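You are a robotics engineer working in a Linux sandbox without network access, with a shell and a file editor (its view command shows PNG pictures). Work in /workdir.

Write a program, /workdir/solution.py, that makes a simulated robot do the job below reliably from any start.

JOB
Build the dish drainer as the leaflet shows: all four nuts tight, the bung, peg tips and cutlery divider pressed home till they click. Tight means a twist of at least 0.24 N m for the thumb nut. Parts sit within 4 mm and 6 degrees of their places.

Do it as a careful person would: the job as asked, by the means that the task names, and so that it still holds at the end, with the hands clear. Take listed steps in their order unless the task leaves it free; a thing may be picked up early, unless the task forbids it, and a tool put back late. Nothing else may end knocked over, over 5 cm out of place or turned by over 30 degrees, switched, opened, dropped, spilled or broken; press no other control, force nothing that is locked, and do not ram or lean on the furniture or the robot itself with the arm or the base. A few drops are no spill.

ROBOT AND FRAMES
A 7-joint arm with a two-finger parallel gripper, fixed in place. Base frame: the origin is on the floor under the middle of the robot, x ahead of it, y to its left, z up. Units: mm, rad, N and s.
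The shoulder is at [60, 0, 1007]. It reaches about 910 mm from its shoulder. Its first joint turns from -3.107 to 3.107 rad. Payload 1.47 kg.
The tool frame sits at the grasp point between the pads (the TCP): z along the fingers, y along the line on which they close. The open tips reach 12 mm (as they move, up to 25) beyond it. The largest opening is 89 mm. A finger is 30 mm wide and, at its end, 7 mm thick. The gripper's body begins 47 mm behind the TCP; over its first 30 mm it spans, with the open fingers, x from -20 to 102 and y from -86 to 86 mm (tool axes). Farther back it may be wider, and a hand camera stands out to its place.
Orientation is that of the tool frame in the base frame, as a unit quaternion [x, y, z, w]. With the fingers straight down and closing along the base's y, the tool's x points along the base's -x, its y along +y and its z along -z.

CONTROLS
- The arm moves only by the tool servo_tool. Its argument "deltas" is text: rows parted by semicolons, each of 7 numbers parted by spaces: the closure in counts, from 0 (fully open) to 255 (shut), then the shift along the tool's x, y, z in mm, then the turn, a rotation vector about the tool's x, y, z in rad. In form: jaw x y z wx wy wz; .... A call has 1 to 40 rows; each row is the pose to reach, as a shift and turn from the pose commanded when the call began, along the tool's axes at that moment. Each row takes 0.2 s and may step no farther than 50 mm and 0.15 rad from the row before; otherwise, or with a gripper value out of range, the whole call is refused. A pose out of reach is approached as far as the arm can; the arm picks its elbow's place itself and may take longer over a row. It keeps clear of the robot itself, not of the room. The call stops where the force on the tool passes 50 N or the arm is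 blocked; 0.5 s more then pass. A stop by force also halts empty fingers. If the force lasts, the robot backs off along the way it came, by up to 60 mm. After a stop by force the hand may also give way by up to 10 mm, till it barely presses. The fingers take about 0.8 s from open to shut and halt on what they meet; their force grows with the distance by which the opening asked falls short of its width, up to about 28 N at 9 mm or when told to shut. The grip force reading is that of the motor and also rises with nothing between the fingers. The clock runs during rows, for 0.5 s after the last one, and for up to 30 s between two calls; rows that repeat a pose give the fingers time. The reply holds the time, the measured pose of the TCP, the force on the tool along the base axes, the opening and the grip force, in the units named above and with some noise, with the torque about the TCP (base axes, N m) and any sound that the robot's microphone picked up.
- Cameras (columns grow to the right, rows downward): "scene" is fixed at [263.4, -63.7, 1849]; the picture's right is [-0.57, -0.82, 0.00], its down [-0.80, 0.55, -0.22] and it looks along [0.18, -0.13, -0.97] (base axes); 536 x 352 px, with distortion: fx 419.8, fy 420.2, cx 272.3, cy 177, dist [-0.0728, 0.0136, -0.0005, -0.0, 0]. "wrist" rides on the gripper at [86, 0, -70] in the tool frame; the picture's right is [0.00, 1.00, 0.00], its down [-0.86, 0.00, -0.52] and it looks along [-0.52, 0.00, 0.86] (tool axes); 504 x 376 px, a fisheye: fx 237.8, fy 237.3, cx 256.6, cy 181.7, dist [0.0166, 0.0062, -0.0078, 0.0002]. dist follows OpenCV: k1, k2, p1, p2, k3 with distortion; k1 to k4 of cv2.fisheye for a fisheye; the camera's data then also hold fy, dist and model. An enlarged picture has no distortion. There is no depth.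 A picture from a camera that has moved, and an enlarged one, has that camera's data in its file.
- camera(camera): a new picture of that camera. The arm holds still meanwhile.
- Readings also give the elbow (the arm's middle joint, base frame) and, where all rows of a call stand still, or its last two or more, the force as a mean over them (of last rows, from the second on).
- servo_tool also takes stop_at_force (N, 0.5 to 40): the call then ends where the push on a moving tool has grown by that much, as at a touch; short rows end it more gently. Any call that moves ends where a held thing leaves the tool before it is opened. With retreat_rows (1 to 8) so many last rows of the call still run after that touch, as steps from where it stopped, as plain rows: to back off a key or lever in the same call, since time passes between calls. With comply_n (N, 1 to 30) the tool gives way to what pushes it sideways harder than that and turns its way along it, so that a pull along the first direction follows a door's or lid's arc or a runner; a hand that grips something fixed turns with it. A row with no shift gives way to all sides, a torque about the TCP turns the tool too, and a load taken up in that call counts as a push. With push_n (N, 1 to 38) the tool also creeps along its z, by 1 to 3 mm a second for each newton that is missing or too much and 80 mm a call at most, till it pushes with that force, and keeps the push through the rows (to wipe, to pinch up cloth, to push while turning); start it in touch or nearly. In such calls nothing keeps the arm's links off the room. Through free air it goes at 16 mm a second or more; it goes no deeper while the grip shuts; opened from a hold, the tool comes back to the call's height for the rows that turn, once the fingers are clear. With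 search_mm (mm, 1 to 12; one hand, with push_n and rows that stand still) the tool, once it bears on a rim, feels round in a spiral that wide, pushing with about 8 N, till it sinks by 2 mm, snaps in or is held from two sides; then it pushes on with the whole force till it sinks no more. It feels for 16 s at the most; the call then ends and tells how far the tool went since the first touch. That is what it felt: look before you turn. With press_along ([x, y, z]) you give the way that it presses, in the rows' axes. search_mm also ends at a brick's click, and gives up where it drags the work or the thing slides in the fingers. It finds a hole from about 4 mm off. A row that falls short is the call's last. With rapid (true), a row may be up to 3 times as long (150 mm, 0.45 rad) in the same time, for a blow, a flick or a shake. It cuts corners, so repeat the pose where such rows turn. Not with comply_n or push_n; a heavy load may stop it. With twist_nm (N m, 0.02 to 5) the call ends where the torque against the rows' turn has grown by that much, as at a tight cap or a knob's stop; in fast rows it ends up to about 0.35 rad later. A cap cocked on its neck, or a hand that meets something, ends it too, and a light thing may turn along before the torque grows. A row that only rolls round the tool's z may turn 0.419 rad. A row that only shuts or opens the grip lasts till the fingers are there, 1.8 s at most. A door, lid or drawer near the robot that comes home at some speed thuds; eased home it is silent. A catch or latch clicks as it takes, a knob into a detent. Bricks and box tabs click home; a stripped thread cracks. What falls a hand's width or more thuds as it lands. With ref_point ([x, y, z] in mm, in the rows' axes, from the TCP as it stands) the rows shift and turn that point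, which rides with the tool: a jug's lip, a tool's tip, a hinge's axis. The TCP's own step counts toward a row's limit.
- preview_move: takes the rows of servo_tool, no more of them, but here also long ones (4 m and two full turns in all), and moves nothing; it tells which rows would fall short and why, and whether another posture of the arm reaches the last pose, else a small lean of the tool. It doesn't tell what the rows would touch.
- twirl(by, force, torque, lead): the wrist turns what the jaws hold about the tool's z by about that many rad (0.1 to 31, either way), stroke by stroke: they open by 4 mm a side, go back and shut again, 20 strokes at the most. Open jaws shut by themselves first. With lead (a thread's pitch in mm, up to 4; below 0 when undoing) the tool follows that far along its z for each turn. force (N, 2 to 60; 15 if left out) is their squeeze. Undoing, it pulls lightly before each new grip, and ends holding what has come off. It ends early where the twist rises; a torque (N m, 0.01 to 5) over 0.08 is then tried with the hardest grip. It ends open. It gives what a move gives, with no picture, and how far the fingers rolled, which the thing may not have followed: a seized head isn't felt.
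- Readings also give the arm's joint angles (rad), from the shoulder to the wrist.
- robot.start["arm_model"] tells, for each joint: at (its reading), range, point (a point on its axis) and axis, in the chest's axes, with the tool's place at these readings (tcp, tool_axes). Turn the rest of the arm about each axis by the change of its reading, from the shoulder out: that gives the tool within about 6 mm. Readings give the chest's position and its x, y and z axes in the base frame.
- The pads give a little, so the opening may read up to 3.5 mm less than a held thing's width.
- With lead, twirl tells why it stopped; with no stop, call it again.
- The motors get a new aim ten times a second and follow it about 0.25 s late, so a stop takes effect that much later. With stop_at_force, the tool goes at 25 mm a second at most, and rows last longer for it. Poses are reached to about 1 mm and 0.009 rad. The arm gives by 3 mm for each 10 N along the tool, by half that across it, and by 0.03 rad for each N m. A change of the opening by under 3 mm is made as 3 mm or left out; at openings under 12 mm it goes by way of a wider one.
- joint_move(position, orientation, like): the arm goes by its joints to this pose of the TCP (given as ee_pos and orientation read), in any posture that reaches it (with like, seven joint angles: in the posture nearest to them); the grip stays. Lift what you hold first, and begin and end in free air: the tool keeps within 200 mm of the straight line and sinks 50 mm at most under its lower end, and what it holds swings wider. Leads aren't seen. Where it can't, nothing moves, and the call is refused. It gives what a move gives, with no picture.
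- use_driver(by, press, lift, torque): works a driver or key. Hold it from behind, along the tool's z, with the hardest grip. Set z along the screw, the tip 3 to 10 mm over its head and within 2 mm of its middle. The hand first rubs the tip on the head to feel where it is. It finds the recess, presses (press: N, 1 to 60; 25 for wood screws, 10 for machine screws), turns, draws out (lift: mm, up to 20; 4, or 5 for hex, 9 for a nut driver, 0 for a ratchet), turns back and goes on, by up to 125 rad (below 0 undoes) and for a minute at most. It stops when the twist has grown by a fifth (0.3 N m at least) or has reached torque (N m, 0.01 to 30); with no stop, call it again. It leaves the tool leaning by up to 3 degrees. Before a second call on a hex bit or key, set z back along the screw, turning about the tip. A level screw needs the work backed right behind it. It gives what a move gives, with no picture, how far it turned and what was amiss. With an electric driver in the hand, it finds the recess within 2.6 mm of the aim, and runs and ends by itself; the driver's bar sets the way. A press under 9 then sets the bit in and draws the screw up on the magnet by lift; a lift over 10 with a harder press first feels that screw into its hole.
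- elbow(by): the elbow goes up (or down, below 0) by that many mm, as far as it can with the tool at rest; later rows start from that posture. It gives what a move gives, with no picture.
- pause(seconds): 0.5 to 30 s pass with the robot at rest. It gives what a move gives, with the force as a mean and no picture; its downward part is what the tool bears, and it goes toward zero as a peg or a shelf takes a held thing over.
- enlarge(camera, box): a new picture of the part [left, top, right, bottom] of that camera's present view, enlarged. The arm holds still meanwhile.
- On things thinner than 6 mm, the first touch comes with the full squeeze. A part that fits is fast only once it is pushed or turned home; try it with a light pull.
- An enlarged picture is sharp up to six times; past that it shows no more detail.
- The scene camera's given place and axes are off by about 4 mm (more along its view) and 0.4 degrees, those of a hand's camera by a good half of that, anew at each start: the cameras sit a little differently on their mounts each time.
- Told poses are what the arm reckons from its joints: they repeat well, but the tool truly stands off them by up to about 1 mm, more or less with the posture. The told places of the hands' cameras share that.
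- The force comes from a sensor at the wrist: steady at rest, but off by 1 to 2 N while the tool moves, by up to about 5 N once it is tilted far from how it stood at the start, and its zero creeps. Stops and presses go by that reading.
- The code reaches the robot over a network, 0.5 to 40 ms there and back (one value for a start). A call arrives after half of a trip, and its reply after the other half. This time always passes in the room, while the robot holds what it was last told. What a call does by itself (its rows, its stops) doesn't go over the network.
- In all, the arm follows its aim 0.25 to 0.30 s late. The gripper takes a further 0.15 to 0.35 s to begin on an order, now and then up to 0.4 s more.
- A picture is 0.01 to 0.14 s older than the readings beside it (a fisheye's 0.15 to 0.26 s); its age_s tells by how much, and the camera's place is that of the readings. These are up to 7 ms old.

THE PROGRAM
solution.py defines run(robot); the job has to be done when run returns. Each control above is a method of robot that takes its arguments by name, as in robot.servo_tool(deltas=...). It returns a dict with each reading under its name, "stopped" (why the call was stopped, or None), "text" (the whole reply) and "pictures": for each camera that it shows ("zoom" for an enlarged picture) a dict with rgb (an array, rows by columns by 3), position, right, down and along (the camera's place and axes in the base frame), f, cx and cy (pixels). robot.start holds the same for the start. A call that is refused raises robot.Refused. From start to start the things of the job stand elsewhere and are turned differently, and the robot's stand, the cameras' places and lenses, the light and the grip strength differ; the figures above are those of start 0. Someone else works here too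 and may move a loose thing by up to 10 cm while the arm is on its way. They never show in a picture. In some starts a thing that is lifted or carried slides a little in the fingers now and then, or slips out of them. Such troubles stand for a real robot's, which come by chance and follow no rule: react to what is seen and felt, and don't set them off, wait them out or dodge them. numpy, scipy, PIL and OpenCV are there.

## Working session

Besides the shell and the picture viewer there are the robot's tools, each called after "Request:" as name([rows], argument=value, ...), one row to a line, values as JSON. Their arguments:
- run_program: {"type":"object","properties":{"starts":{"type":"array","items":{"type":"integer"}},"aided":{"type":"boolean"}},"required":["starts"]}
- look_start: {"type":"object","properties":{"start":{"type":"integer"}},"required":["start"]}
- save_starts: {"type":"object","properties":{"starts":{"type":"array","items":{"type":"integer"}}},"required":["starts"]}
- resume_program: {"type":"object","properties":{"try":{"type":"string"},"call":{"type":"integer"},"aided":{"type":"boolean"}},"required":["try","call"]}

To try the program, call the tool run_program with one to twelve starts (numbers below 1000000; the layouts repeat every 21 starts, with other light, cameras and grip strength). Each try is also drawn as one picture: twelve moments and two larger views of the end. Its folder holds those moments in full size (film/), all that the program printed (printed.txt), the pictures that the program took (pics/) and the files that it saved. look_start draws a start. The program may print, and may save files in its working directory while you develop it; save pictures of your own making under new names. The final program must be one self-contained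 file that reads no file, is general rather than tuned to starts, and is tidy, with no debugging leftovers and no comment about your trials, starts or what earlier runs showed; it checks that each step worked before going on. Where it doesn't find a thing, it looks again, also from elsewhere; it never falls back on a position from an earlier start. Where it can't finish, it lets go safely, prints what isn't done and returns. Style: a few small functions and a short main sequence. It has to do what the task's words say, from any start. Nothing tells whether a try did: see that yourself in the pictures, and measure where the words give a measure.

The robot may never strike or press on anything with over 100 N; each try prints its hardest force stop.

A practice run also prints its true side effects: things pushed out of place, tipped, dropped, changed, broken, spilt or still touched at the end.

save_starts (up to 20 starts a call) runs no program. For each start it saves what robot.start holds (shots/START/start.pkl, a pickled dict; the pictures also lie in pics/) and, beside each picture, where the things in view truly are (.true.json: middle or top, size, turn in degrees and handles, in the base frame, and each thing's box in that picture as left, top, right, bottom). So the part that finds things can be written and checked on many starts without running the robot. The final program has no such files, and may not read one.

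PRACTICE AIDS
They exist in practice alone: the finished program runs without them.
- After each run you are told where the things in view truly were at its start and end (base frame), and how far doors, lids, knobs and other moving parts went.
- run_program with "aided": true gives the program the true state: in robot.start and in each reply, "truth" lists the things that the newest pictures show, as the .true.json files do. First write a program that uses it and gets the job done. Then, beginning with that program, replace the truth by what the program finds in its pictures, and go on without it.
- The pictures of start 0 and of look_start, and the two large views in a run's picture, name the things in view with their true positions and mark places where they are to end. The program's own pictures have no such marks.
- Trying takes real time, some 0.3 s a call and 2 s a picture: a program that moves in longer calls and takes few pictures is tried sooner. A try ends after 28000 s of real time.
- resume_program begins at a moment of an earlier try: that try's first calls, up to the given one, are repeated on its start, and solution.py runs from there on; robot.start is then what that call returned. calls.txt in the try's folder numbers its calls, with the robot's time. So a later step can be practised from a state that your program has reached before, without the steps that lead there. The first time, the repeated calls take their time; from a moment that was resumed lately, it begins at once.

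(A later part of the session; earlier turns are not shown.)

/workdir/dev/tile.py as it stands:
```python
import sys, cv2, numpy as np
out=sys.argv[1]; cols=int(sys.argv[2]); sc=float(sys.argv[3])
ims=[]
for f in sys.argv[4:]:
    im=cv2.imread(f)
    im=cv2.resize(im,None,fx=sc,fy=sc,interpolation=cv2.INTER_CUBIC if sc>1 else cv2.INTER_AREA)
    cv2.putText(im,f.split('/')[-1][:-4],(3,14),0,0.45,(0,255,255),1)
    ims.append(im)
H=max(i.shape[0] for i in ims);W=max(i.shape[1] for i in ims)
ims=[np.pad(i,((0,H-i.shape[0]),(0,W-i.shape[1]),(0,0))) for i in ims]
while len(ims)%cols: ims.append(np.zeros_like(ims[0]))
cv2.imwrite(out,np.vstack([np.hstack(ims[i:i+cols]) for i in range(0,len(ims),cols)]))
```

```bash
cd /workdir && n=$(grep -n "the rail did not go in" runs/058_start162/out.txt | head -1 | cut -d: -f1); m=$(grep -n "does not go in as it is held" runs/058_start162/out.txt | head -1 | cut -d: -f1); sed -n "$((n-14)),$((m+4))p" runs/058_start162/out.txt | grep -v "camer >\|enlar\|pause\|stock gone\|COLOUR\|previ" | cut -c1-170 | grep "PRINT\|chose\|EXAMINE\|sight_held\|stop_at_force': 6\|servo 1 255\|REST\|confirm" | head -90
```

```text
[108 176]    fit sight_held RAIL [46] 0.96 at [519.81 157.64 764.74] d [ 0.04 -0.07 -0.07] [-0.02  0.26 -0.04] 0.1s
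[108 176]    fit sight_held RAIL [47] 0.96 at [519.67 157.66 764.61] d [-0.1  -0.04 -0.19] [-0.02  0.22 -0.04] 0.2s
[112 186]    servo 1 255 -0.312 -0.621 2.07 -0.0007 0.0003 0.0015 {'stop_at_force': 8} > 552.5 -101.6 830.5 F 0.0 -0.3 -1.2 T 0.01 w 23.9 J-0.4,0.3,0.2,2.1,-0.1,0.8,1.3
[114 187]    fit sight_held RAIL [49] 0.82 at [ 552.44 -102.3   801.47] d [ 0.13 -1.36 -0.64] [-0.01  0.66  0.17] 0.0s
[114 187]    fit sight_held RAIL [50] 0.85 at [ 552.27 -100.94  799.68] d [-0.04 -0.   -2.43] [-0.01 -0.02  0.11] 0.0s
[114 187]    fit sight_held RAIL [51] 0.85 at [ 552.26 -100.77  799.53] d [-0.06  0.17 -2.58] [-0.02 -0.11  0.11] 0.2s
[115 188]    servo 1 255 -1.08 -0.0607 15.3 -0.0009 -0.0113 0.0037  > 552.0 -100.4 815.5 F 0.1 -0.3 -1.0 T 0.01 w 23.9 J-0.4,0.3,0.1,2.1,-0.1,0.7,1.3
[116 190]    servo 5 255 0.14 -0.0047 8 0 -0 0 {'stop_at_force': 6} > 552.0 -101.2 807.6 F 1.3 -2.3 -0.3 T 0.11 w 23.9 J-0.4,0.3,0.2,2.1,-0.1,0.7,1.3
[117 191] PRINT trying again: the rail did not go in
[121 194]    servo 1 255 0.324 -0.0437 2.04 0.0004 -0.0009 -0.001 {'stop_at_force': 8} > 551.8 -100.3 830.9 F 0.3 -0.2 -1.1 T 0.02 w 23.9 J-0.4,0.3,0.2,2.1,-0.1,0.8,1.3
[123 195]    fit sight_held RAIL [53] 0.84 at [ 551.76 -100.74  801.68] d [-0.05  0.06 -0.38] [ 0.01  0.06 -0.03] 0.1s
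[123 195]    fit sight_held RAIL [54] 0.84 at [ 551.78 -100.78  801.38] d [-0.02  0.03 -0.68] [ 0.01 -0.15 -0.02] 0.1s
[123 195]    fit sight_held RAIL [55] 0.86 at [551.65 -99.32 800.22] d [-0.15  1.49 -1.85] [ 0.01 -0.57 -0.01] 0.2s
[124 196]    servo 1 255 0.0706 -0.138 15.5 0.0006 -0.002 -0.0015  > 552.6 -100.7 816.3 F 0.2 -0.3 -1.3 T 0.02 w 23.9 J-0.4,0.3,0.2,2.1,-0.1,0.7,1.3
[125 197]    servo 1 255 0 0 0 -0.0002 0 -0.0087  > 552.2 -100.5 815.7 F 0.1 -0.3 -1.2 T 0.01 w 23.9 J-0.4,0.3,0.2,2.1,-0.1,0.7,1.3
[126 198]    servo 5 255 0.148 -0.0033 8 -0 -0 0 {'stop_at_force': 6} > 552.5 -101.3 808.7 F 1.5 -2.2 0.1 T -0.19 w 23.9 J-0.4,0.3,0.2,2.1,-0.1,0.7,1.3
[127 200] PRINT trying again: the rail did not go in
[131 203]    servo 1 255 0.307 0.0857 2.2 -0.001 0.0008 -0.0004 {'stop_at_force': 8} > 552.2 -100.5 831.9 F 0.2 -0.1 -1.2 T 0.0 w 23.9 J-0.4,0.3,0.2,2.1,-0.1,0.8,1.3
[133 204]    fit sight_held RAIL [57] 0.86 at [ 552.22 -100.4   802.36] d [-0.15  0.32 -0.42] [-0.04 -0.   -0.06] 0.0s
[133 204]    fit sight_held RAIL [58] 0.85 at [ 552.27 -100.73  802.33] d [-0.1  -0.   -0.45] [-0.03 -0.06 -0.07] 0.1s
[133 204]    fit sight_held RAIL [59] 0.87 at [552.13 -99.4  801.27] d [-0.24  1.33 -1.51] [-0.04 -0.48 -0.09] 0.2s
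[134 205]    servo 1 255 0.228 -0.0924 15.7 -0.0019 0.0008 -0.0097  > 552.4 -101.4 816.7 F 0.2 -0.2 -1.0 T 0.0 w 23.9 J-0.4,0.3,0.2,2.1,-0.1,0.7,1.3
[135 206]    servo 1 255 -0.991 -0.135 0.0181 -0 0 0  > 552.5 -99.4 816.0 F 0.2 -0.1 -1.1 T 0.0 w 23.9 J-0.4,0.3,0.2,2.1,-0.1,0.7,1.3
[136 207]    servo 4 255 0.148 -0.0091 8 0 0 -0 {'stop_at_force': 6} > 553.0 -99.5 813.0 F 0.1 0.1 0.3 T -0.01 w 23.9 J-0.4,0.3,0.2,2.1,-0.1,0.7,1.3 stopped in row 4: the
[137 208] PRINT trying again: the rail did not go in
[141 211]    servo 1 255 0.313 -0.283 1.86 -0.0003 0.0008 0 {'stop_at_force': 8} > 551.8 -101.2 832.3 F 0.1 -0.1 -1.3 T 0.0 w 23.9 J-0.4,0.3,0.2,2.1,-0.1,0.8,1.3
[143 212]    fit sight_held RAIL [61] 0.85 at [ 551.66 -100.81  802.19] d [ 0.02  0.4  -0.36] [0.06 0.01 0.03] 0.0s
[143 212]    fit sight_held RAIL [62] 0.85 at [ 551.71 -101.21  802.28] d [ 0.07 -0.   -0.28] [0.06 0.05 0.01] 0.1s
[143 212]    fit sight_held RAIL [63] 0.86 at [ 551.61 -100.17  801.43] d [-0.03  1.04 -1.13] [ 0.06 -0.3   0.04] 0.2s
[144 213]    servo 1 255 0.158 -0.0874 15.7 0.001 0.0007 0.0095  > 552.4 -101.3 816.5 F 0.2 0.0 -1.1 T 0.01 w 23.9 J-0.4,0.3,0.2,2.1,-0.1,0.7,1.3
[145 215]    servo 5 255 0.149 -0.0002 8 0 0 0 {'stop_at_force': 6} > 552.2 -101.3 808.4 F 0.2 0.1 -1.0 T 0.09 w 23.9 J-0.4,0.3,0.2,2.1,-0.1,0.7,1.3
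[146 218]    servo 17 255 0.613 -0.0008 32.9 0 0 0 {'stop_at_force': 6} > 552.5 -101.3 783.9 F -0.3 0.0 -0.5 T 0.13 w 23.9 J-0.4,0.4,0.2,2.1,-0.1,0.6,1.3 stopped in row 1
[150 222]    chose rail [422.  99. 740.] polar [374.83   0.26  -0.     0.  ] at [ 0.  0. 28.] 0.2s
[154 227]    chose rail [422.  99. 740.] polar [374.96   0.26   0.     0.  ] at [ 0.  0. 28.] 0.2s
[157 231]    fit confirm RAIL [66] 0.94 at [421.31  98.72 740.3 ] d [-0.4  -0.08 -0.  ] [ 0.   -0.    0.04] 0.2s
[161 235]    servo 1 255 0 0 0 0 0 0  > 421.3 98.1 769.2 F 0.0 -0.2 -0.5 T 0.01 w 23.9 J-0.1,0.1,0.4,2.6,-0.1,0.4,0.3
[164 237]    fit sight_held RAIL [67] 0.94 at [421.65  98.15 763.91] d [ 0.44 -0.05 -0.19] [ 0.02 -0.22  0.09] 0.0s
[164 237]    fit sight_held RAIL [68] 0.94 at [421.21  98.16 763.43] d [ 0.   -0.04 -0.67] [ 0.03 -0.    0.1 ] 0.0s
[164 237]    fit sight_held RAIL [69] 0.94 at [421.59  98.15 763.77] d [ 0.38 -0.05 -0.33] [ 0.03 -0.22  0.09] 0.2s
[166 244] PRINT trying again: the rail slipped out of the fingers
[181 257]    EXAMINE rail [437. -25.] None 23.4s ('0.76', [168, 169])
[189 287]    EXAMINE rail [ 258. -208.] None 22.8s ('-0.07', [266, 267])
[197 316]    EXAMINE rail [258. 142.] None 23.3s ('0.65', [364, 365])
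[205 345]    EXAMINE rail [258. 164.] (array([229.1, 252.9, 753.1]), 'lean 89', True) 23.7s ('0.61', [462, 463])
[205 345]    chose rail [229. 253. 753.] polar [309.29  -0.61  -0.02  -0.01] at [ 0. 25.  9.] 5.1s
[208 376]    chose rail [229. 253. 753.] polar [309.29  -0.61  -0.02  -0.01] at [ 0. 25.  9.] 5.5s
[211 384]    fit confirm RAIL [465] 0.80 at [227.82 258.33 752.85] d [-1.33  5.4  -0.28] [-1.48  0.07  1.38] 0.2s
[214 388]    servo 1 255 0 0 0 0 0 0  > 235.7 257.9 777.9 F 0.3 0.0 -0.3 T 0.01 w 0.0 J0.6,-0.1,0.4,2.8,0.1,0.4,-0.6
[215 390] PRINT trying again: the fingers missed the rail
[215 390]    chose rail [228. 258. 753.] polar [312.11  -0.6   -0.04   0.02] at [ 0. 25.  9.] 5.2s
[219 398]    chose rail [228. 258. 753.] polar [312.11  -0.6   -0.04   0.02] at [ 0. 25.  9.] 5.4s
[222 406]    fit confirm RAIL [467] 0.77 at [226.99 258.97 752.63] d [-0.82  0.65 -0.22] [-1.3  -0.03 -0.04] 0.2s
[225 410]    servo 1 255 0 0 0 0 0 0  > 234.7 259.0 778.0 F 0.3 -0.1 -0.2 T 0.01 w 0.0 J0.6,-0.1,0.5,2.9,0.1,0.4,-0.6
[226 411] PRINT trying again: the fingers missed the rail
[226 411]    chose rail [227. 259. 753.] polar [311.87  -0.6   -0.06   0.02] at [ 0. 25.  9.] 5.0s
[230 419]    chose rail [227. 259. 753.] polar [311.87  -0.6   -0.06   0.02] at [ 0. 25.  9.] 5.1s
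[233 427]    fit confirm RAIL [469] 0.78 at [226.31 259.27 752.49] d [-0.69  0.29 -0.14] [-0.93  0.06  0.01] 0.2s
[237 432]    servo 1 255 0 0 0 0 0 0  > 233.2 258.8 778.0 F 0.3 -0.1 -0.1 T 0.02 w 0.0 J0.5,-0.1,0.5,2.9,0.0,0.4,-0.6
[238 433] PRINT trying again: the fingers missed the rail
[238 433]    chose rail [226. 259. 752.] polar [311.5   -0.59  -0.08   0.02] at [ 0. 25.  9.] 5.1s
[242 441]    chose rail [226. 259. 752.] polar [311.5   -0.59  -0.08   0.02] at [ 0. 25.  9.] 5.0s
[245 449]    fit confirm RAIL [471] 0.77 at [225.33 260.41 752.37] d [-0.98  1.14 -0.12] [-0.71  0.07 -0.03] 0.2s
[248 453]    servo 1 255 0 0 0 0 0 0  > 232.6 260.4 778.3 F 0.4 0.0 -0.4 T 0.03 w 0.0 J0.5,-0.1,0.5,2.9,0.0,0.3,-0.5
[249 454] PRINT trying again: the fingers missed the rail
[249 454] PRINT trying again: the rail is out of reach or hemmed in
[264 474]    EXAMINE rail [360.  50.] None 23.1s ('0.85', [570, 571])
[272 503]    EXAMINE rail [370.  20.] None 23.6s ('0.78', [668, 669])
[280 532]    EXAMINE rail [478. -64.] (array([435.9, -15.7, 772.1]), 'lean 91', True) 23.2s ('0.74', [766, 767])
[280 532]    chose rail [436. -16. 772.] polar [369.55  -2.45  -0.02  -0.03] at [-0. 25.  9.] 8.3s
[283 568]    chose rail [436. -16. 772.] polar [369.55  -2.45  -0.02  -0.03] at [-0. 25.  9.] 8.5s
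[286 578]    fit confirm RAIL [769] 0.91 at [435.82 -15.95 772.36] d [-0.05 -0.22  0.22] [-0.12  0.03  0.08] 0.2s
[289 583]    servo 1 255 0 0 0 0 0 0  > 429.3 -22.7 797.1 F 0.6 0.1 -0.4 T 0.04 w 18.1 J0.4,-0.0,-0.5,2.6,-0.0,0.5,-2.5
[292 585]    fit sight_held RAIL [770] 0.76 at [435.39 -15.79 796.44] d [-0.01  0.01  0.1 ] [-0.    0.01 -0.45] 0.1s
[292 585]    fit sight_held RAIL [771] 0.76 at [435.4  -15.79 797.07] d [0.   0.01 0.74] [-0.01  0.02 -0.18] 0.1s
[292 585]    fit sight_held RAIL [772] 0.76 at [435.4  -15.79 797.  ] d [0.   0.01 0.66] [-0.01  0.02 -0.29] 0.2s
[293 585]    fit sight_held RAIL [773] 0.75 at [435.37 -15.8  796.51] d [-0.02 -0.01  0.08] [ 0.01 -0.01 -0.11] 0.1s
[293 585]    fit sight_held RAIL [774] 0.74 at [435.38 -15.8  796.93] d [-0.   -0.    0.49] [0.01 0.   0.07] 0.1s
[293 585]    fit sight_held RAIL [775] 0.75 at [435.39 -15.79 796.91] d [-0.    0.    0.47] [-0.    0.01  0.1 ] 0.2s
[293 585]    REST 51.4 [561. 200. 748.] lean 42 polar [539.88  -0.03   0.84  -0.01]
[296 597]    fit sight_held RAIL [776] 0.88 at [562.17 199.7  774.72] d [ 0.01 -0.01 -0.05] [-0.03  0.02 -0.01] 0.1s
[296 597]    fit sight_held RAIL [777] 0.88 at [562.17 199.71 774.69] d [ 0.01 -0.   -0.08] [-0.01  0.03 -0.02] 0.1s
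[296 597]    fit sight_held RAIL [778] 0.88 at [562.17 199.7  774.71] d [ 0.   -0.01 -0.07] [-0.01  0.02 -0.02] 0.2s
[297 598]    servo 1 255 -0.113 3.26 3.26 -0.0001 0.0007 0  > 566.2 189.1 793.3 F 0.6 -0.1 -1.3 T 0.08 w 18.1 J0.2,0.7,-0.2,1.7,0.9,1.3,-0.9
[301 605] PRINT trying again: the rail does not go in as it is held
```

```bash
cd /workdir && grep -n "50 N\|hardest\|passed\|backed" runs/058_start158/out.txt | cut -c1-330 | head -5; ls runs/058_start158; python dev/tile.py dev/t.png 3 0.95 runs/058_start162/fits/{168,169,463,465,570,769}.jpg; grep -n "def examine" -B62 -A40 src/f_bench.py
```

```text
27:[30 62]    servo 30 255 -0.0849 -0.154 44 -0 0 0 {'stop_at_force': 4} > 488.9 -66.9 777.9 F 0.8 0.9 2.0 T 0.01 w 9.4 J-0.3,0.2,0.2,2.4,-0.1,0.5,-2.2 stops so far: 1, the hardest at 50 N stopped in row 16: the force on the tool passed its limit at 50 N (the readings are from after the stop); the commanded pose is now the measu
28:[31 64]    pause {'seconds': 0.5} > 488.5 -67.3 777.3 F -0.3 -0.1 1.2 T -0.01 w 0.0 J-0.3,0.2,0.2,2.4,-0.1,0.5,-2.2 stops so far: 1, the hardest at 50 N
32:[32 65]    servo 3 255 0.0782 0.468 -112 0 0 0  > 488.8 -66.7 889.6 F -0.2 0.1 0.5 T 0.0 w 0.0 J-0.3,-0.0,0.2,2.3,0.0,0.9,-2.3 stops so far: 1, the hardest at 50 N
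33:[33 70]    servo 23 148 -29.6 -199 -0.854 0.0004 -0.0058 2.66  > 336.6 -198.6 889.1 F 0.2 0.1 0.3 T 0.0 w 36.8 J-0.7,-0.3,0.1,2.6,0.1,0.9,-0.1 stops so far: 1, the hardest at 50 N
34:[34 72]    pause {'seconds': 0.5} > 336.8 -198.7 889.1 F 0.2 0.0 0.6 T 0.0 w 36.8 J-0.7,-0.3,0.1,2.6,0.1,0.9,-0.1 stops so far: 1, the hardest at 50 N
calls.txt
film
film.png
fits
out.txt
pics
printed.txt
solution.py
state_112.pkl
state_138.pkl
state_197.pkl
state_263.pkl
state_31.pkl
state_318.pkl
state_374.pkl
state_411.pkl
state_437.pkl
state_462.pkl
state_489.pkl
state_526.pkl
state_551.pkl
state_576.pkl
state_601.pkl
state_631.pkl
state_659.pkl
state_66.pkl
state_685.pkl
state_710.pkl
299-        if any(bench.lacking(kind) for kind in LOOSE):
300-            views += sweep(bench) if again else []
301-            bench.edge = Survey(views, table_middle(bench), 800).edge()
302-            take_stock(bench, views, table_middle(bench), 800)
303-
304-
305-def crossed(views, kind, guess):
306-    """A guess slid over the first of two views and then along its sight, to suit the second; with its score."""
307-    score, pose = slide(views[0], kind.shape, guess, 4 + 0.65 * kind.size, np.eye(3)[:2])
308-    more, pose = slide(views[1], kind.shape, pose, 25, unit(pose[None, :3, 3] - views[0].eye))
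309-    return score + more, pose
310-
311-
312-def polished(views, kind, pose, level):
313-    """A pose pulled freely onto the edges of some views, and kept above a level."""
314-    pose = refine(views, kind.shape, pose, pose, (8, 8, 8, 0.2, 0.2, 0.2), pose @ kind.middle)
315-    return max(pose, kind.resting(pose, level), key=lambda pose: pose[2, 3])
316-
317-
318-def evidence(views, kind, pose):
319-    """For how many edges a part at a pose accounts in some views, and its mean score in them."""
320-    about = shift(*pose[:3, 3])
321-    scores = np.array([fit([view], kind.shape, pose, (2, 2, 0, 0, 0, 0), 2.5, about)[0] for view in views])
322-    return (scores - 0.4) @ [len(seen_outline(view, kind.shape, pose)[0]) for view in views], scores.mean()
323-
324-
325-def any_poses(views, kind, point, level):
326-    """Likely poses of a part near a point, however it lies; the best first."""
327-    small = [view.reduced(min(30 / (kind.size * view.scale(point)), 1)) for view in views]
328-    found = []
329-    for tilt in np.arange(8 if kind.long else 13) * np.pi / 12:
330-        yaws = np.arange(0, 2 * np.pi, 0.16 / max(np.sin(tilt), kind.long, 0.01))
331-        for sector in np.array_split(yaws, 1 + len(yaws) // 8):
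332-            guesses = [shift(*point) @ turn(z=yaw) @ turn(x=tilt) @ inv(kind.middle) for yaw in sector]
333-            pose = max((crossed(small, kind, kind.resting(guess, level)) for guess in guesses), key=first)[1]
334-            pose = polished(views, kind, polished(small, kind, pose, level), level)
335-            edges, score = evidence(views, kind, pose)
336-            if score > 0.58:
337-                found.append((edges, pose))
338-    return [pose for _, pose in sorted(found, key=first, reverse=True)]
339-
340-
341-def coloured(view, part):
342-    """Whether a view shows a part's colour where the part is thought to be."""
343-    pixels = view.project(part.cloud[view.shows(part.cloud)]).round().astype(int)
344-    hits = tones_of(view)[pixels[:, 1], pixels[:, 0]] == list(PALETTE).index(part.kind.tone)
345-    return hits.sum() >= {HOOP: 0, BUNG: 0.65}.get(part.kind, 0.27) * len(hits)
346-
347-
348-def right_way_round(bench, pose):
349-    """The pose of the lying cup or its reverse, whichever suits a slanting look at one of its ends."""
350-    arm, room, middle = bench.arm, bench.room(), pose @ CUP.middle
351-
352-    def drawback(tool):
353-        return room.effort(tool, WIDEST) - 25 * abs(unit((inv(middle) @ tool @ arm.mount)[:3, 3])[2])
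354-
355-    bench.travel(min((shift(*middle[:3, 3]) @ downward(yaw, pitch) @ shift(z=-170)
356-                      for yaw in YAWS for pitch in PITCHES), key=drawback))
357-    views = [arm.zoom(apply(pose, CUP.shape.cloud)).behind(bench.covers())]
358-    return max(pose, middle @ turn(x=np.pi) @ inv(CUP.middle), key=lambda pose: evidence(views, CUP, pose))
359-
360-
361:def examine(bench, kind, spot):
362-    """The part that is near a spot, from close looks on two sides; None if there is none."""
363-    floors = (bench.base, FLOOR), (bench.holder, HOLDER.top)
364-    level = bench.level + max(height * fixture.overlies(spot, kind.size / 2) for fixture, height in floors)
365-    point, views = np.r_[spot[:2, 3], level + 10], []
366-    for side in (-85, 85):
367-        whole = beside(bench, spot, side, 170)
368-        views.append(bench.arm.zoom(point[None], kind.size + 30).behind(bench.covers()))
369-    known = [part.pose @ kind.middle for part in bench.things() if part.kind is kind]
370-    poses = [pose for pose in any_poses(views, kind, point, level)
371-             if all(apart(pose @ kind.middle, other) > 14 for other in known)]
372-    if not poses or not coloured(whole, Thing(kind, poses[0])):
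373-        return None
374-    pose = right_way_round(bench, poses[0]) if kind is CUP and abs(poses[0][2, 2]) < 0.6 else poses[0]
375-    if lean(pose) > 0.2 or (kind in LOOSE and pose[2, 3] > bench.level + 5):
376-        return Thing(kind, pose, fallen=True)
377-    return Thing(kind, kind.resting(upright(pose, 0), bench.level) if kind in LOOSE else pose)
378-
379-
380-def confirm(bench, views, part, needed):
381-    """Corrects the pose of a loose part from some views; False if it is not there."""
382-    kind, about = part.kind, part.pose
383-    spread = {HOOP: (1.5, 1.5, 0, 0.1, 0.005, 0.02), PEG: (1.5, 1.5, 0, 0.02, 0.02, 0)}.get(
384-        kind, (10, 10, 0, 0, 0, 0.05 * bool(kind.period)))
385-    if part.fallen:
386-        spread, about = (5, 5, 0.5, 0.03, 0.03, 0.1), shift(*part.cloud.mean(0))
387-    guesses = [part.pose @ other for other in LOOKALIKES.get(kind, [SAME])]
388-    score, pose = fit([view.behind(bench.covers(part)) for view in views], kind.shape, part.pose, spread,
389-                      13 if kind in LOOSE else 8, about, guesses)
390-    there = score > needed and apart(pose @ kind.middle, part.pose @ kind.middle) < 20
391-    if there:
392-        part.pose = pose
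393-    return there
394-
395-
396-def restock(bench, kind):
397-    """Looks in the holder for parts of a kind that are not accounted for."""
398-    views = refind(bench, bench.holder)
399-    for part in [Thing(kind, bench.holder.pose @ slot) for suited, slot in SLOTS if suited is kind]:
400-        known = any(apart(part.pose, other.pose) < 15 for other in bench.loose)
401-        if bench.lacking(kind) and not known and confirm(bench, views, part, 0.35):
```

View /workdir/dev/t.png

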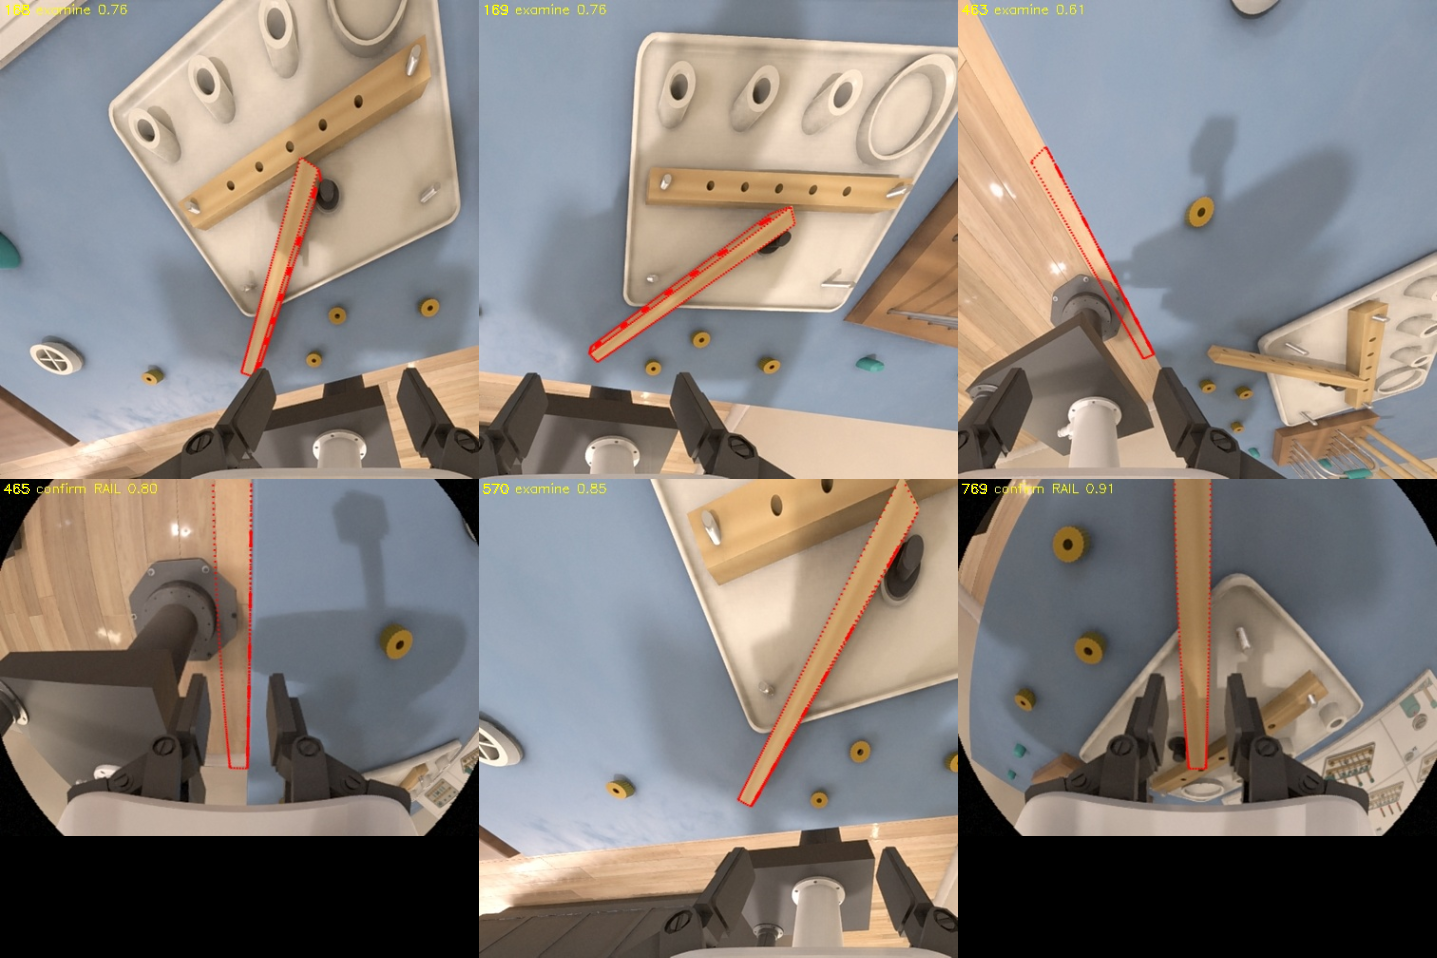

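```bash
cd /workdir && sed -n 18,31p runs/058_start158/out.txt | cut -c1-420; grep -n "COLOUR" runs/058_start162/out.txt | head -20; sed -n 1,298p src/f_bench.py
```

```text
[21 47]    pause {'seconds': 0.5} > 482.2 -85.6 889.2 F 0.3 -0.1 0.2 T 0.0 w 0.0 J-0.3,-0.0,0.1,2.3,0.0,0.9,0.9
[22 47]    fit calibrate BASE [6] 0.82 at [ 497.08 -114.79  736.88] d [-1.95  2.21 -3.12] [ 0.13  0.02 -0.14] 0.5s
[23 51]    servo 14 255 36.2 35.2 -0.24 -0 0 -1.6  > 468.7 -135.2 889.3 F 0.2 0.2 0.4 T 0.0 w 0.0 J-0.3,-0.0,0.0,2.3,0.0,0.9,-0.9
[24 52]    pause {'seconds': 0.5} > 468.9 -135.0 889.4 F 0.0 0.4 0.2 T 0.0 w 0.0 J-0.3,-0.0,0.0,2.3,0.0,0.9,-0.9
[25 52]    fit calibrate BASE [7] 0.81 at [ 496.3  -118.21  736.86] d [-2.73 -1.21 -3.14] [-0.06  0.13 -0.09] 0.5s
[26 56]    servo 14 255 36 35 -0.18 -0 0 -1.6  > 518.2 -146.0 889.8 F 0.1 0.2 0.3 T 0.0 w 0.0 J-0.4,0.1,0.1,2.1,-0.0,0.9,-2.4
[27 57]    pause {'seconds': 0.5} > 518.0 -146.0 889.8 F 0.0 0.3 0.0 T 0.0 w 0.0 J-0.4,0.1,0.1,2.1,-0.0,0.9,-2.4
[28 57]    fit calibrate BASE [8] 0.77 at [ 499.83 -118.69  736.52] d [ 0.79 -1.69 -3.48] [-0.18 -0.02 -0.13] 0.5s
[29 59]    servo 4 255 82.9 17.5 93.2 -0.0025 0.0013 0.0028  > 487.8 -67.0 796.7 F 0.3 0.4 0.6 T 0.0 w 0.0 J-0.3,0.2,0.1,2.4,-0.0,0.6,-2.3
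[30 62]    servo 30 255 -0.0849 -0.154 44 -0 0 0 {'stop_at_force': 4} > 488.9 -66.9 777.9 F 0.8 0.9 2.0 T 0.01 w 9.4 J-0.3,0.2,0.2,2.4,-0.1,0.5,-2.2 stops so far: 1, the hardest at 50 N stopped in row 16: the force on the tool passed its limit at 50 N (the readings are from after the stop); the commanded pose is now the measured one
[31 64]    pause {'seconds': 0.5} > 488.5 -67.3 777.3 F -0.3 -0.1 1.2 T -0.01 w 0.0 J-0.3,0.2,0.2,2.4,-0.1,0.5,-2.2 stops so far: 1, the hardest at 50 N
[31 64]    CAL level 739.8 [-0.6  -0.74 -3.83 -0.05  0.12  0.06] leaflet [ 711.53 -109.74]
[31 64] STATE step 0 bung
[31 64]    chose bung [ 337. -199.  740.] polar [340.71  -0.1    0.    -0.  ] at [ 0.  0. 35.] 0.6s
296:[181 257]    COLOUR rail 0.27 of 232
499:[197 316]    COLOUR rail 0.00 of 214
601:[205 345]    COLOUR rail 0.31 of 205
766:[264 474]    COLOUR rail 0.09 of 191
868:[272 503]    COLOUR rail 0.17 of 193
970:[280 532]    COLOUR rail 0.43 of 232
# ---------------------------------------------------------------- what stands on the table

SAFE = 125.0  # over this height nothing stands but the leaflet and the built pegs
LOW = 26.0  # at this height a part is carried over the bare table
COLUMN = np.vstack([circle(100, SHOULDER[2] + z, 15, SHOULDER[:2])[0] for z in range(-260, 100, 20)])


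def depth_in(polygon, point):
    """How far a point lies within a polygon, seen from above; below 0 outside."""
    return cv2.pointPolygonTest(polygon, (float(point[0]), float(point[1])), True)


@dataclass(eq=False)
class Thing:
    kind: Kind
    pose: np.ndarray
    fallen: bool = False  # it does not stand as it was laid out
    cramped: bool = False  # it has to be taken out of a tight spot and put down again
    doubt: float = 0.0  # grows with each attempt to take it; 1 for a held part that does not show clearly

    @property
    def cloud(self):
        return apply(self.pose, self.kind.shape.cloud)

    @property
    def solids(self):
        return self.kind.shape.placed(self.pose)

    @property
    def footprint(self):
        return cv2.convexHull(self.cloud[:, :2].astype(np.float32))

    def overlies(self, pose, depth=-4):
        return depth_in(self.footprint, pose[:3, 3]) > depth

    def overlaps(self, other):
        footprint = self.footprint
        return any(depth_in(footprint, point) > 4 for point in other.cloud)


class Room:
    """The points that the arm must keep off, over a table at some level."""

    def __init__(self, points, level):
        self.tree, self.points, self.level = cKDTree(points), np.vstack([points, COLUMN]), level

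    def gaps(self, tool, blocks):
        """How far (up to 30 mm) each block in the tool's frame, and lastly the forearm, is from the points."""
        middle = apply(tool, (0, 0, -60))
        near = apply(inv(tool), self.points[np.linalg.norm(self.points[:, :2] - middle[:2], axis=1) < 190])
        links = forearm(tool)
        behind = min(self.tree.query(links)[0].min(), links[:, 2].min() - self.level) - 55
        return np.array([block.distance(near).min(initial=30) for block in blocks] + [min(behind, 30)])

    def headroom(self, tool, blocks):
        """How far the lowest of some blocks in the tool's frame is over the table."""
        return tool[2, 3] - self.level + min(np.minimum(block.low * tool[2, :3], block.high * tool[2, :3]).sum()
                                             for block in blocks)

    def rise(self, pose, blocks, margin):
        """How far a pose must go up for some blocks in its frame to pass over everything; below 0 if it may sink."""
        points = self.tree.data
        near = apply(inv(pose), points[np.linalg.norm(points[:, :2] - pose[:2, 3], axis=1) < 240])
        corners = np.array([(block.low - margin, block.high + margin) for block in blocks])
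        rises = (near - corners[:, :, None]) / (pose[2, :3] + 1e-9)
        enter, leave = rises.min(1).max(2), rises.max(1).min(2)
        return leave[enter < leave].max(initial=LOW - self.headroom(pose, blocks))

    def forearm_rise(self, tool):
        """How far a pose must go up for the forearm to pass over everything."""
        offsets = self.tree.data[self.tree.data[:, 2] > self.level + 50, None] - forearm(tool)
        return offsets[np.linalg.norm(offsets[..., :2], axis=2) < 65, 2].max(initial=-np.inf) + 65

    def effort(self, tool, width):
        """How awkward a pose of the hand is; infinite if it cannot be taken."""
        if tool[2, 2] > 0.05 or abs(tool[2, 0]) > 0.9 or not 152 < stretch(tool) < 646 or recline(tool) > 0.68:
            return np.inf
        polar, needed, blocks = to_polar(tool), stretch(tool), hand_blocks(width) + [CAMERA]
        if abs(polar[3]) > 2.6 or self.headroom(tool, blocks) < 1:
            return np.inf
        gaps = self.gaps(tool, blocks)
        if gaps.min() < 0.5:
            return np.inf
        crowding = (np.r_[1, 2, 6, 1, 2, 6, 10, 3, 10, 20] / (gaps + 1)).sum()
        strain = max(needed - 605, 175 - needed, 0) / 20
        slant = np.linalg.norm(polar[4:])
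        return crowding + strain + 4 * slant + 2 * slant ** 4 + 0.15 * abs(polar[3])


class Bench:
    """The arm, and all that it knows to be on the table."""

    def __init__(self, robot):
        self.arm = Arm(robot)
        self.level = 740.0  # the table's height; a guess until the fingers have felt it
        self.edge = self.base = self.holder = self.leaflet = None
        self.loose, self.built = [], []  # built things have their poses in the base's frame
        self.held = None  # with its pose in the tool's frame
        self.taken = None  # the part last taken, as it stood
        self.lost = None  # where a missing part was last
        self.sweeps = itertools.cycle([(480, 380, 4), (640, 310, 6), (300, 310, 6)])  # radius, height, pictures
        self.bumps = []  # points at which the fingers met something unseen
        self.doubted = []  # parts that a close look did not confirm
        self.stuck = False  # a long move has fallen short

    def things(self, *but):
        fitted = [Thing(part.kind, self.base.pose @ part.pose) for part in self.built if part not in but]
        return [thing for thing in [self.base, self.holder, self.leaflet] + self.loose + fitted
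                if thing and thing not in but]

    def room(self, *but):
        return Room(np.vstack([thing.cloud for thing in self.things(*but)] + self.bumps + [np.zeros(3)]), self.level)

    def carried(self):
        return [Thing(self.held.kind, self.arm.tool @ self.held.pose)] if self.held else []

    def covers(self, *but):
        """The solids that can stand between the camera and some things."""
        return [solid for thing in self.things(*but) + self.carried() for solid in thing.solids]

    def lacking(self, kind):
        """How many parts of a kind are not accounted for."""
        known = sum(thing.kind is kind for thing in self.things() + self.carried())
        return sum(step.kind is kind for step in PLAN) - known

    def on_table(self, pose):
        """Whether a pose is on the table, and not under the leaflet or behind it."""
        x, y = (inv(self.leaflet.pose) @ pose)[:2, 3] if self.leaflet else (0, 0)
        return depth_in(self.edge, pose[:3, 3]) > -8 and not (abs(x) < 210 and y > 25)

    def check_hold(self):
        """If the held part is gone, it is to be looked for first under the hand."""
        if self.held and self.arm.width < self.held.kind.thinnest - 6:
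            kind, self.lost, self.held = self.held.kind, self.arm.tool @ self.held.pose, None
            if not self.taken.fallen and apart(self.lost, self.taken.pose) < 30:
                self.loose.append(Thing(kind, self.taken.pose, doubt=-10))
            raise Trouble(f"the {kind.name} slipped out of the fingers")

    def arrive(self, goal, done):
        """Checks the hold and the hand's place after a long move, and keeps the elbow up."""
        arm = self.arm
        if not done:
            arm.rest()
        self.check_hold()
        self.stuck = not done and differ(goal, arm.tool, 4, 0.03)
        if self.stuck:
            raise Trouble("the arm did not get to its goal")
        if 0.6 < abs(arm.joints[2]) < 1.5:
            arm.call("elbow", by=200)

    def travel(self, goal, width=None):
        """Takes the hand to a pose, high over what is in its way; an empty one opens to a width meanwhile."""
        arm, room = self.arm, self.room()
        start, blocks = arm.aim, hand_blocks(max(width or 0, arm.width)) + [CAMERA]
        if self.held:
            width, blocks = None, blocks + [Block.round(self.held.cloud)]
        for height in np.arange(self.level + SAFE + 25, self.level + 460, 20):
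            a, b = (within_reach(shift(z=max(height - pose[2, 3], 0)) @ pose, 635) for pose in (start, goal))
            across = arc(a, b, arm.joints[6])
            if all(room.headroom(pose, blocks) > SAFE - 2 and room.gaps(pose, blocks).min() > 24
                   for pose in [a] + across):
                break
        done = a[2, 3] < start[2, 3] + 1 or arm.move(a)
        if done and width is not None:
            arm.aim_jaw(width)
        self.arrive(goal, done and arm.follow(across + plumb(b[2, 3], goal)))

    def low_way(self, room, corners, goal, pace):
        """Poses that take the held part past some corners and over a goal, no higher than it must go."""
        arm, held = self.arm, self.held
        hand, box = hand_blocks(arm.width) + [CAMERA], [Block.round(held.kind.shape.cloud)]
        margin = (28 if held.kind in (HOOP, PEG, CUP) else 16) + held.doubt * held.kind.size
        unseen = CUP.top * self.lacking(CUP)

        def cleared(tool):
            rises = room.rise(tool, hand, 12), room.rise(tool @ held.pose, box, margin), room.forearm_rise(tool)
            return shift(z=max(rises) + unseen) @ tool

        poses = [cleared(within_reach(cleared(pose), 640))
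                 for pose in route(arm.aim, corners, goal, arm.joints[6], pace)]
        heights = maximum_filter1d([pose[2, 3] for pose in poses], 3)
        heights = np.minimum(np.maximum.accumulate(heights), np.maximum.accumulate(heights[::-1])[::-1])
        heights[-1] = max(heights[-1], goal[2, 3])
        return [arm.aim] + [within_reach(shift(z=z - pose[2, 3]) @ pose, 643) for z, pose in zip(heights, poses)]

    def carry(self, goal):
        """Takes the held part over a goal by a way that is low and keeps off the table's edge."""
        room, base = self.room(), self.base.pose
        front, depth = 160 * np.sign(apply(inv(base), SHOULDER)[1]), (inv(base) @ goal)[1, 3]
        rounds = [apply(base, [(-x, front, 0), (x, front, 0), (x, depth, 0)]) for x in (-215, 215)]
        detours = [corners[i:j] for corners in rounds for i, j in itertools.combinations(range(4), 2)]

        def risk(corners):
            places = np.array([(tool @ self.held.pose)[:3, 3] for tool in self.low_way(room, corners, goal, 45)])
            hazards = [1 + ((place[2] - self.level) / 30) ** 2 + 15 * np.exp(-depth_in(self.edge, place) / 60)
                       for place in (places[1:] + places[:-1]) / 2]
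            return np.linalg.norm(np.diff(places, axis=0), axis=1) @ hazards

        way = self.low_way(room, min([[]] + detours * int(apart(self.arm.aim, goal) > 60), key=risk), goal, 20)
        self.arrive(way[-1], self.arm.follow([pose for a, b in zip(way, way[1:]) for pose in straight(a, b, 22)]))

    def unwind(self):
        """Brings the arm back to its usual posture, high over the table, if its joints have drifted round."""
        arm = self.arm
        if abs(arm.joints[2]) < 0.8 and abs(arm.joints[4]) < 2 and not self.stuck:
            return
        azimuth, wrist = np.clip(to_polar(arm.aim)[[0, 3]], -2, 2)
        goal = from_polar([azimuth, 460, self.level + 310, wrist, 0, 0, 0])
        if self.stuck and arm.aim[2, 3] < goal[2, 3]:
            arm.follow(plumb(arm.aim[2, 3], within_reach(shift(z=goal[2, 3] - arm.aim[2, 3]) @ arm.aim)))
        try:
            self.travel(goal)
        except Trouble:
            if arm.tool[2, 3] < self.level + 230:
                raise
        if arm.swing(goal, [azimuth, -0.07, 0, 1.88, 0, 1.33, wrist]):
            self.travel(goal)


# ---------------------------------------------------------------- finding things

def overhead(bench, azimuth, radius, height):
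    """A picture down on the table, with the TCP this high over it, or higher where something is in the way."""
    pitch, room = np.clip((radius - 260) / 400, 0, 0.5), bench.room()
    pose = within_reach(from_polar([azimuth, max(radius, 260), bench.level + height, 0, 0, pitch, 0]))
    rise = max(room.rise(pose, hand_blocks(WIDEST) + [CAMERA], 30), room.forearm_rise(pose), 0)
    bench.unwind()
    bench.travel(within_reach(shift(z=rise) @ pose), WIDEST)
    return bench.arm.look()


def beside(bench, pose, side, height):
    azimuth, radius = to_polar(pose)[:2]
    return overhead(bench, azimuth + side / radius, radius - 0.37 * height, height)


def around(bench, pose):
    """Two pictures of a place, from either side of it."""
    return [beside(bench, pose, side, 300) for side in (-70, 70)]


def sweep(bench):
    """Pictures of the whole table, from other places each time."""
    radius, height, count = next(bench.sweeps)
    azimuths = 0.15 + np.linspace(-0.175, 0.175, count) * (count + 2)
    order = 1 if bearing(bench.arm.tool[:3, 3]) < 0.15 else -1
    return [overhead(bench, azimuth, radius, height) for azimuth in azimuths[::order]]


def table_middle(bench):
    return np.r_[SHOULDER[:2] + (350, 0), bench.level]


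def take_stock(bench, views, middle, radius):
    """Brings the parts on the table up to date with some views; gives those that were not in their places."""
    standing = [part for part in bench.loose if part.kind in LOOSE and not part.fallen]
    views = [view.behind(bench.covers(*standing)) for view in views]
    field, gone = Survey(views, np.r_[middle[:2], bench.level], radius), []
    for kind in LOOSE:
        known = [part for part in standing if part.kind is kind]
        shown = [part for part in known if np.abs(part.cloud - middle)[:, :2].max() < radius - 30
                 and any(view.behind(bench.covers(part)).shows(part.cloud, 15).mean() > 0.85
                         for view in views if view.scale(part.pose[:3, 3]) > 0.52)]
        found = field.find(kind, len(known) + bench.lacking(kind) + 1) if shown or bench.lacking(kind) else []
        for part in known:
            same = [i for i, pose in enumerate(found) if apart(pose, part.pose) < 16]
            if same:
                part.pose = found.pop(same[0])
            elif part in shown:
                bench.loose.remove(part)
                gone.append(part)
        for part in [Thing(kind, pose) for pose in found if bench.on_table(pose)]:
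            others = bench.things(bench.leaflet) + [other for other in bench.doubted if other.kind is kind]
            if bench.lacking(kind) and not any(other.overlaps(part) for other in others):
                bench.loose.append(part)
    return gone


def survey(bench):
    """Finds the base, the leaflet, the holder and the loose parts."""
    views = []
    for _ in range(3):
        views += sweep(bench)
        whole = Survey(views, table_middle(bench), 800)
        bases, holders = whole.find(BASE), whole.find(HOLDER)
        if bases and holders:
            break
    else:
        raise Trouble("the base or the holder is not to be seen")
    bench.base = Thing(BASE, bases[0])
    facing = bearing(bases[0][:3, 3]) - np.pi / 2 + np.arange(-1, 1, 0.05)
    leaflets = Survey(views, bases[0][:3, 3], 480).find(LEAFLET, yaws=facing)
    bench.leaflet = Thing(LEAFLET, leaflets[0]) if leaflets else None
    turned = [holders[0] @ turn(z=k * np.pi / 2) for k in range(4)]
    bench.holder = Thing(HOLDER, max(turned, key=lambda pose: sum(
        match(views, kind.shape, pose @ slot) for kind, slot in SLOTS)))
    bench.loose = [Thing(kind, bench.holder.pose @ slot) for kind, slot in SLOTS]
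    for again in range(3):
```

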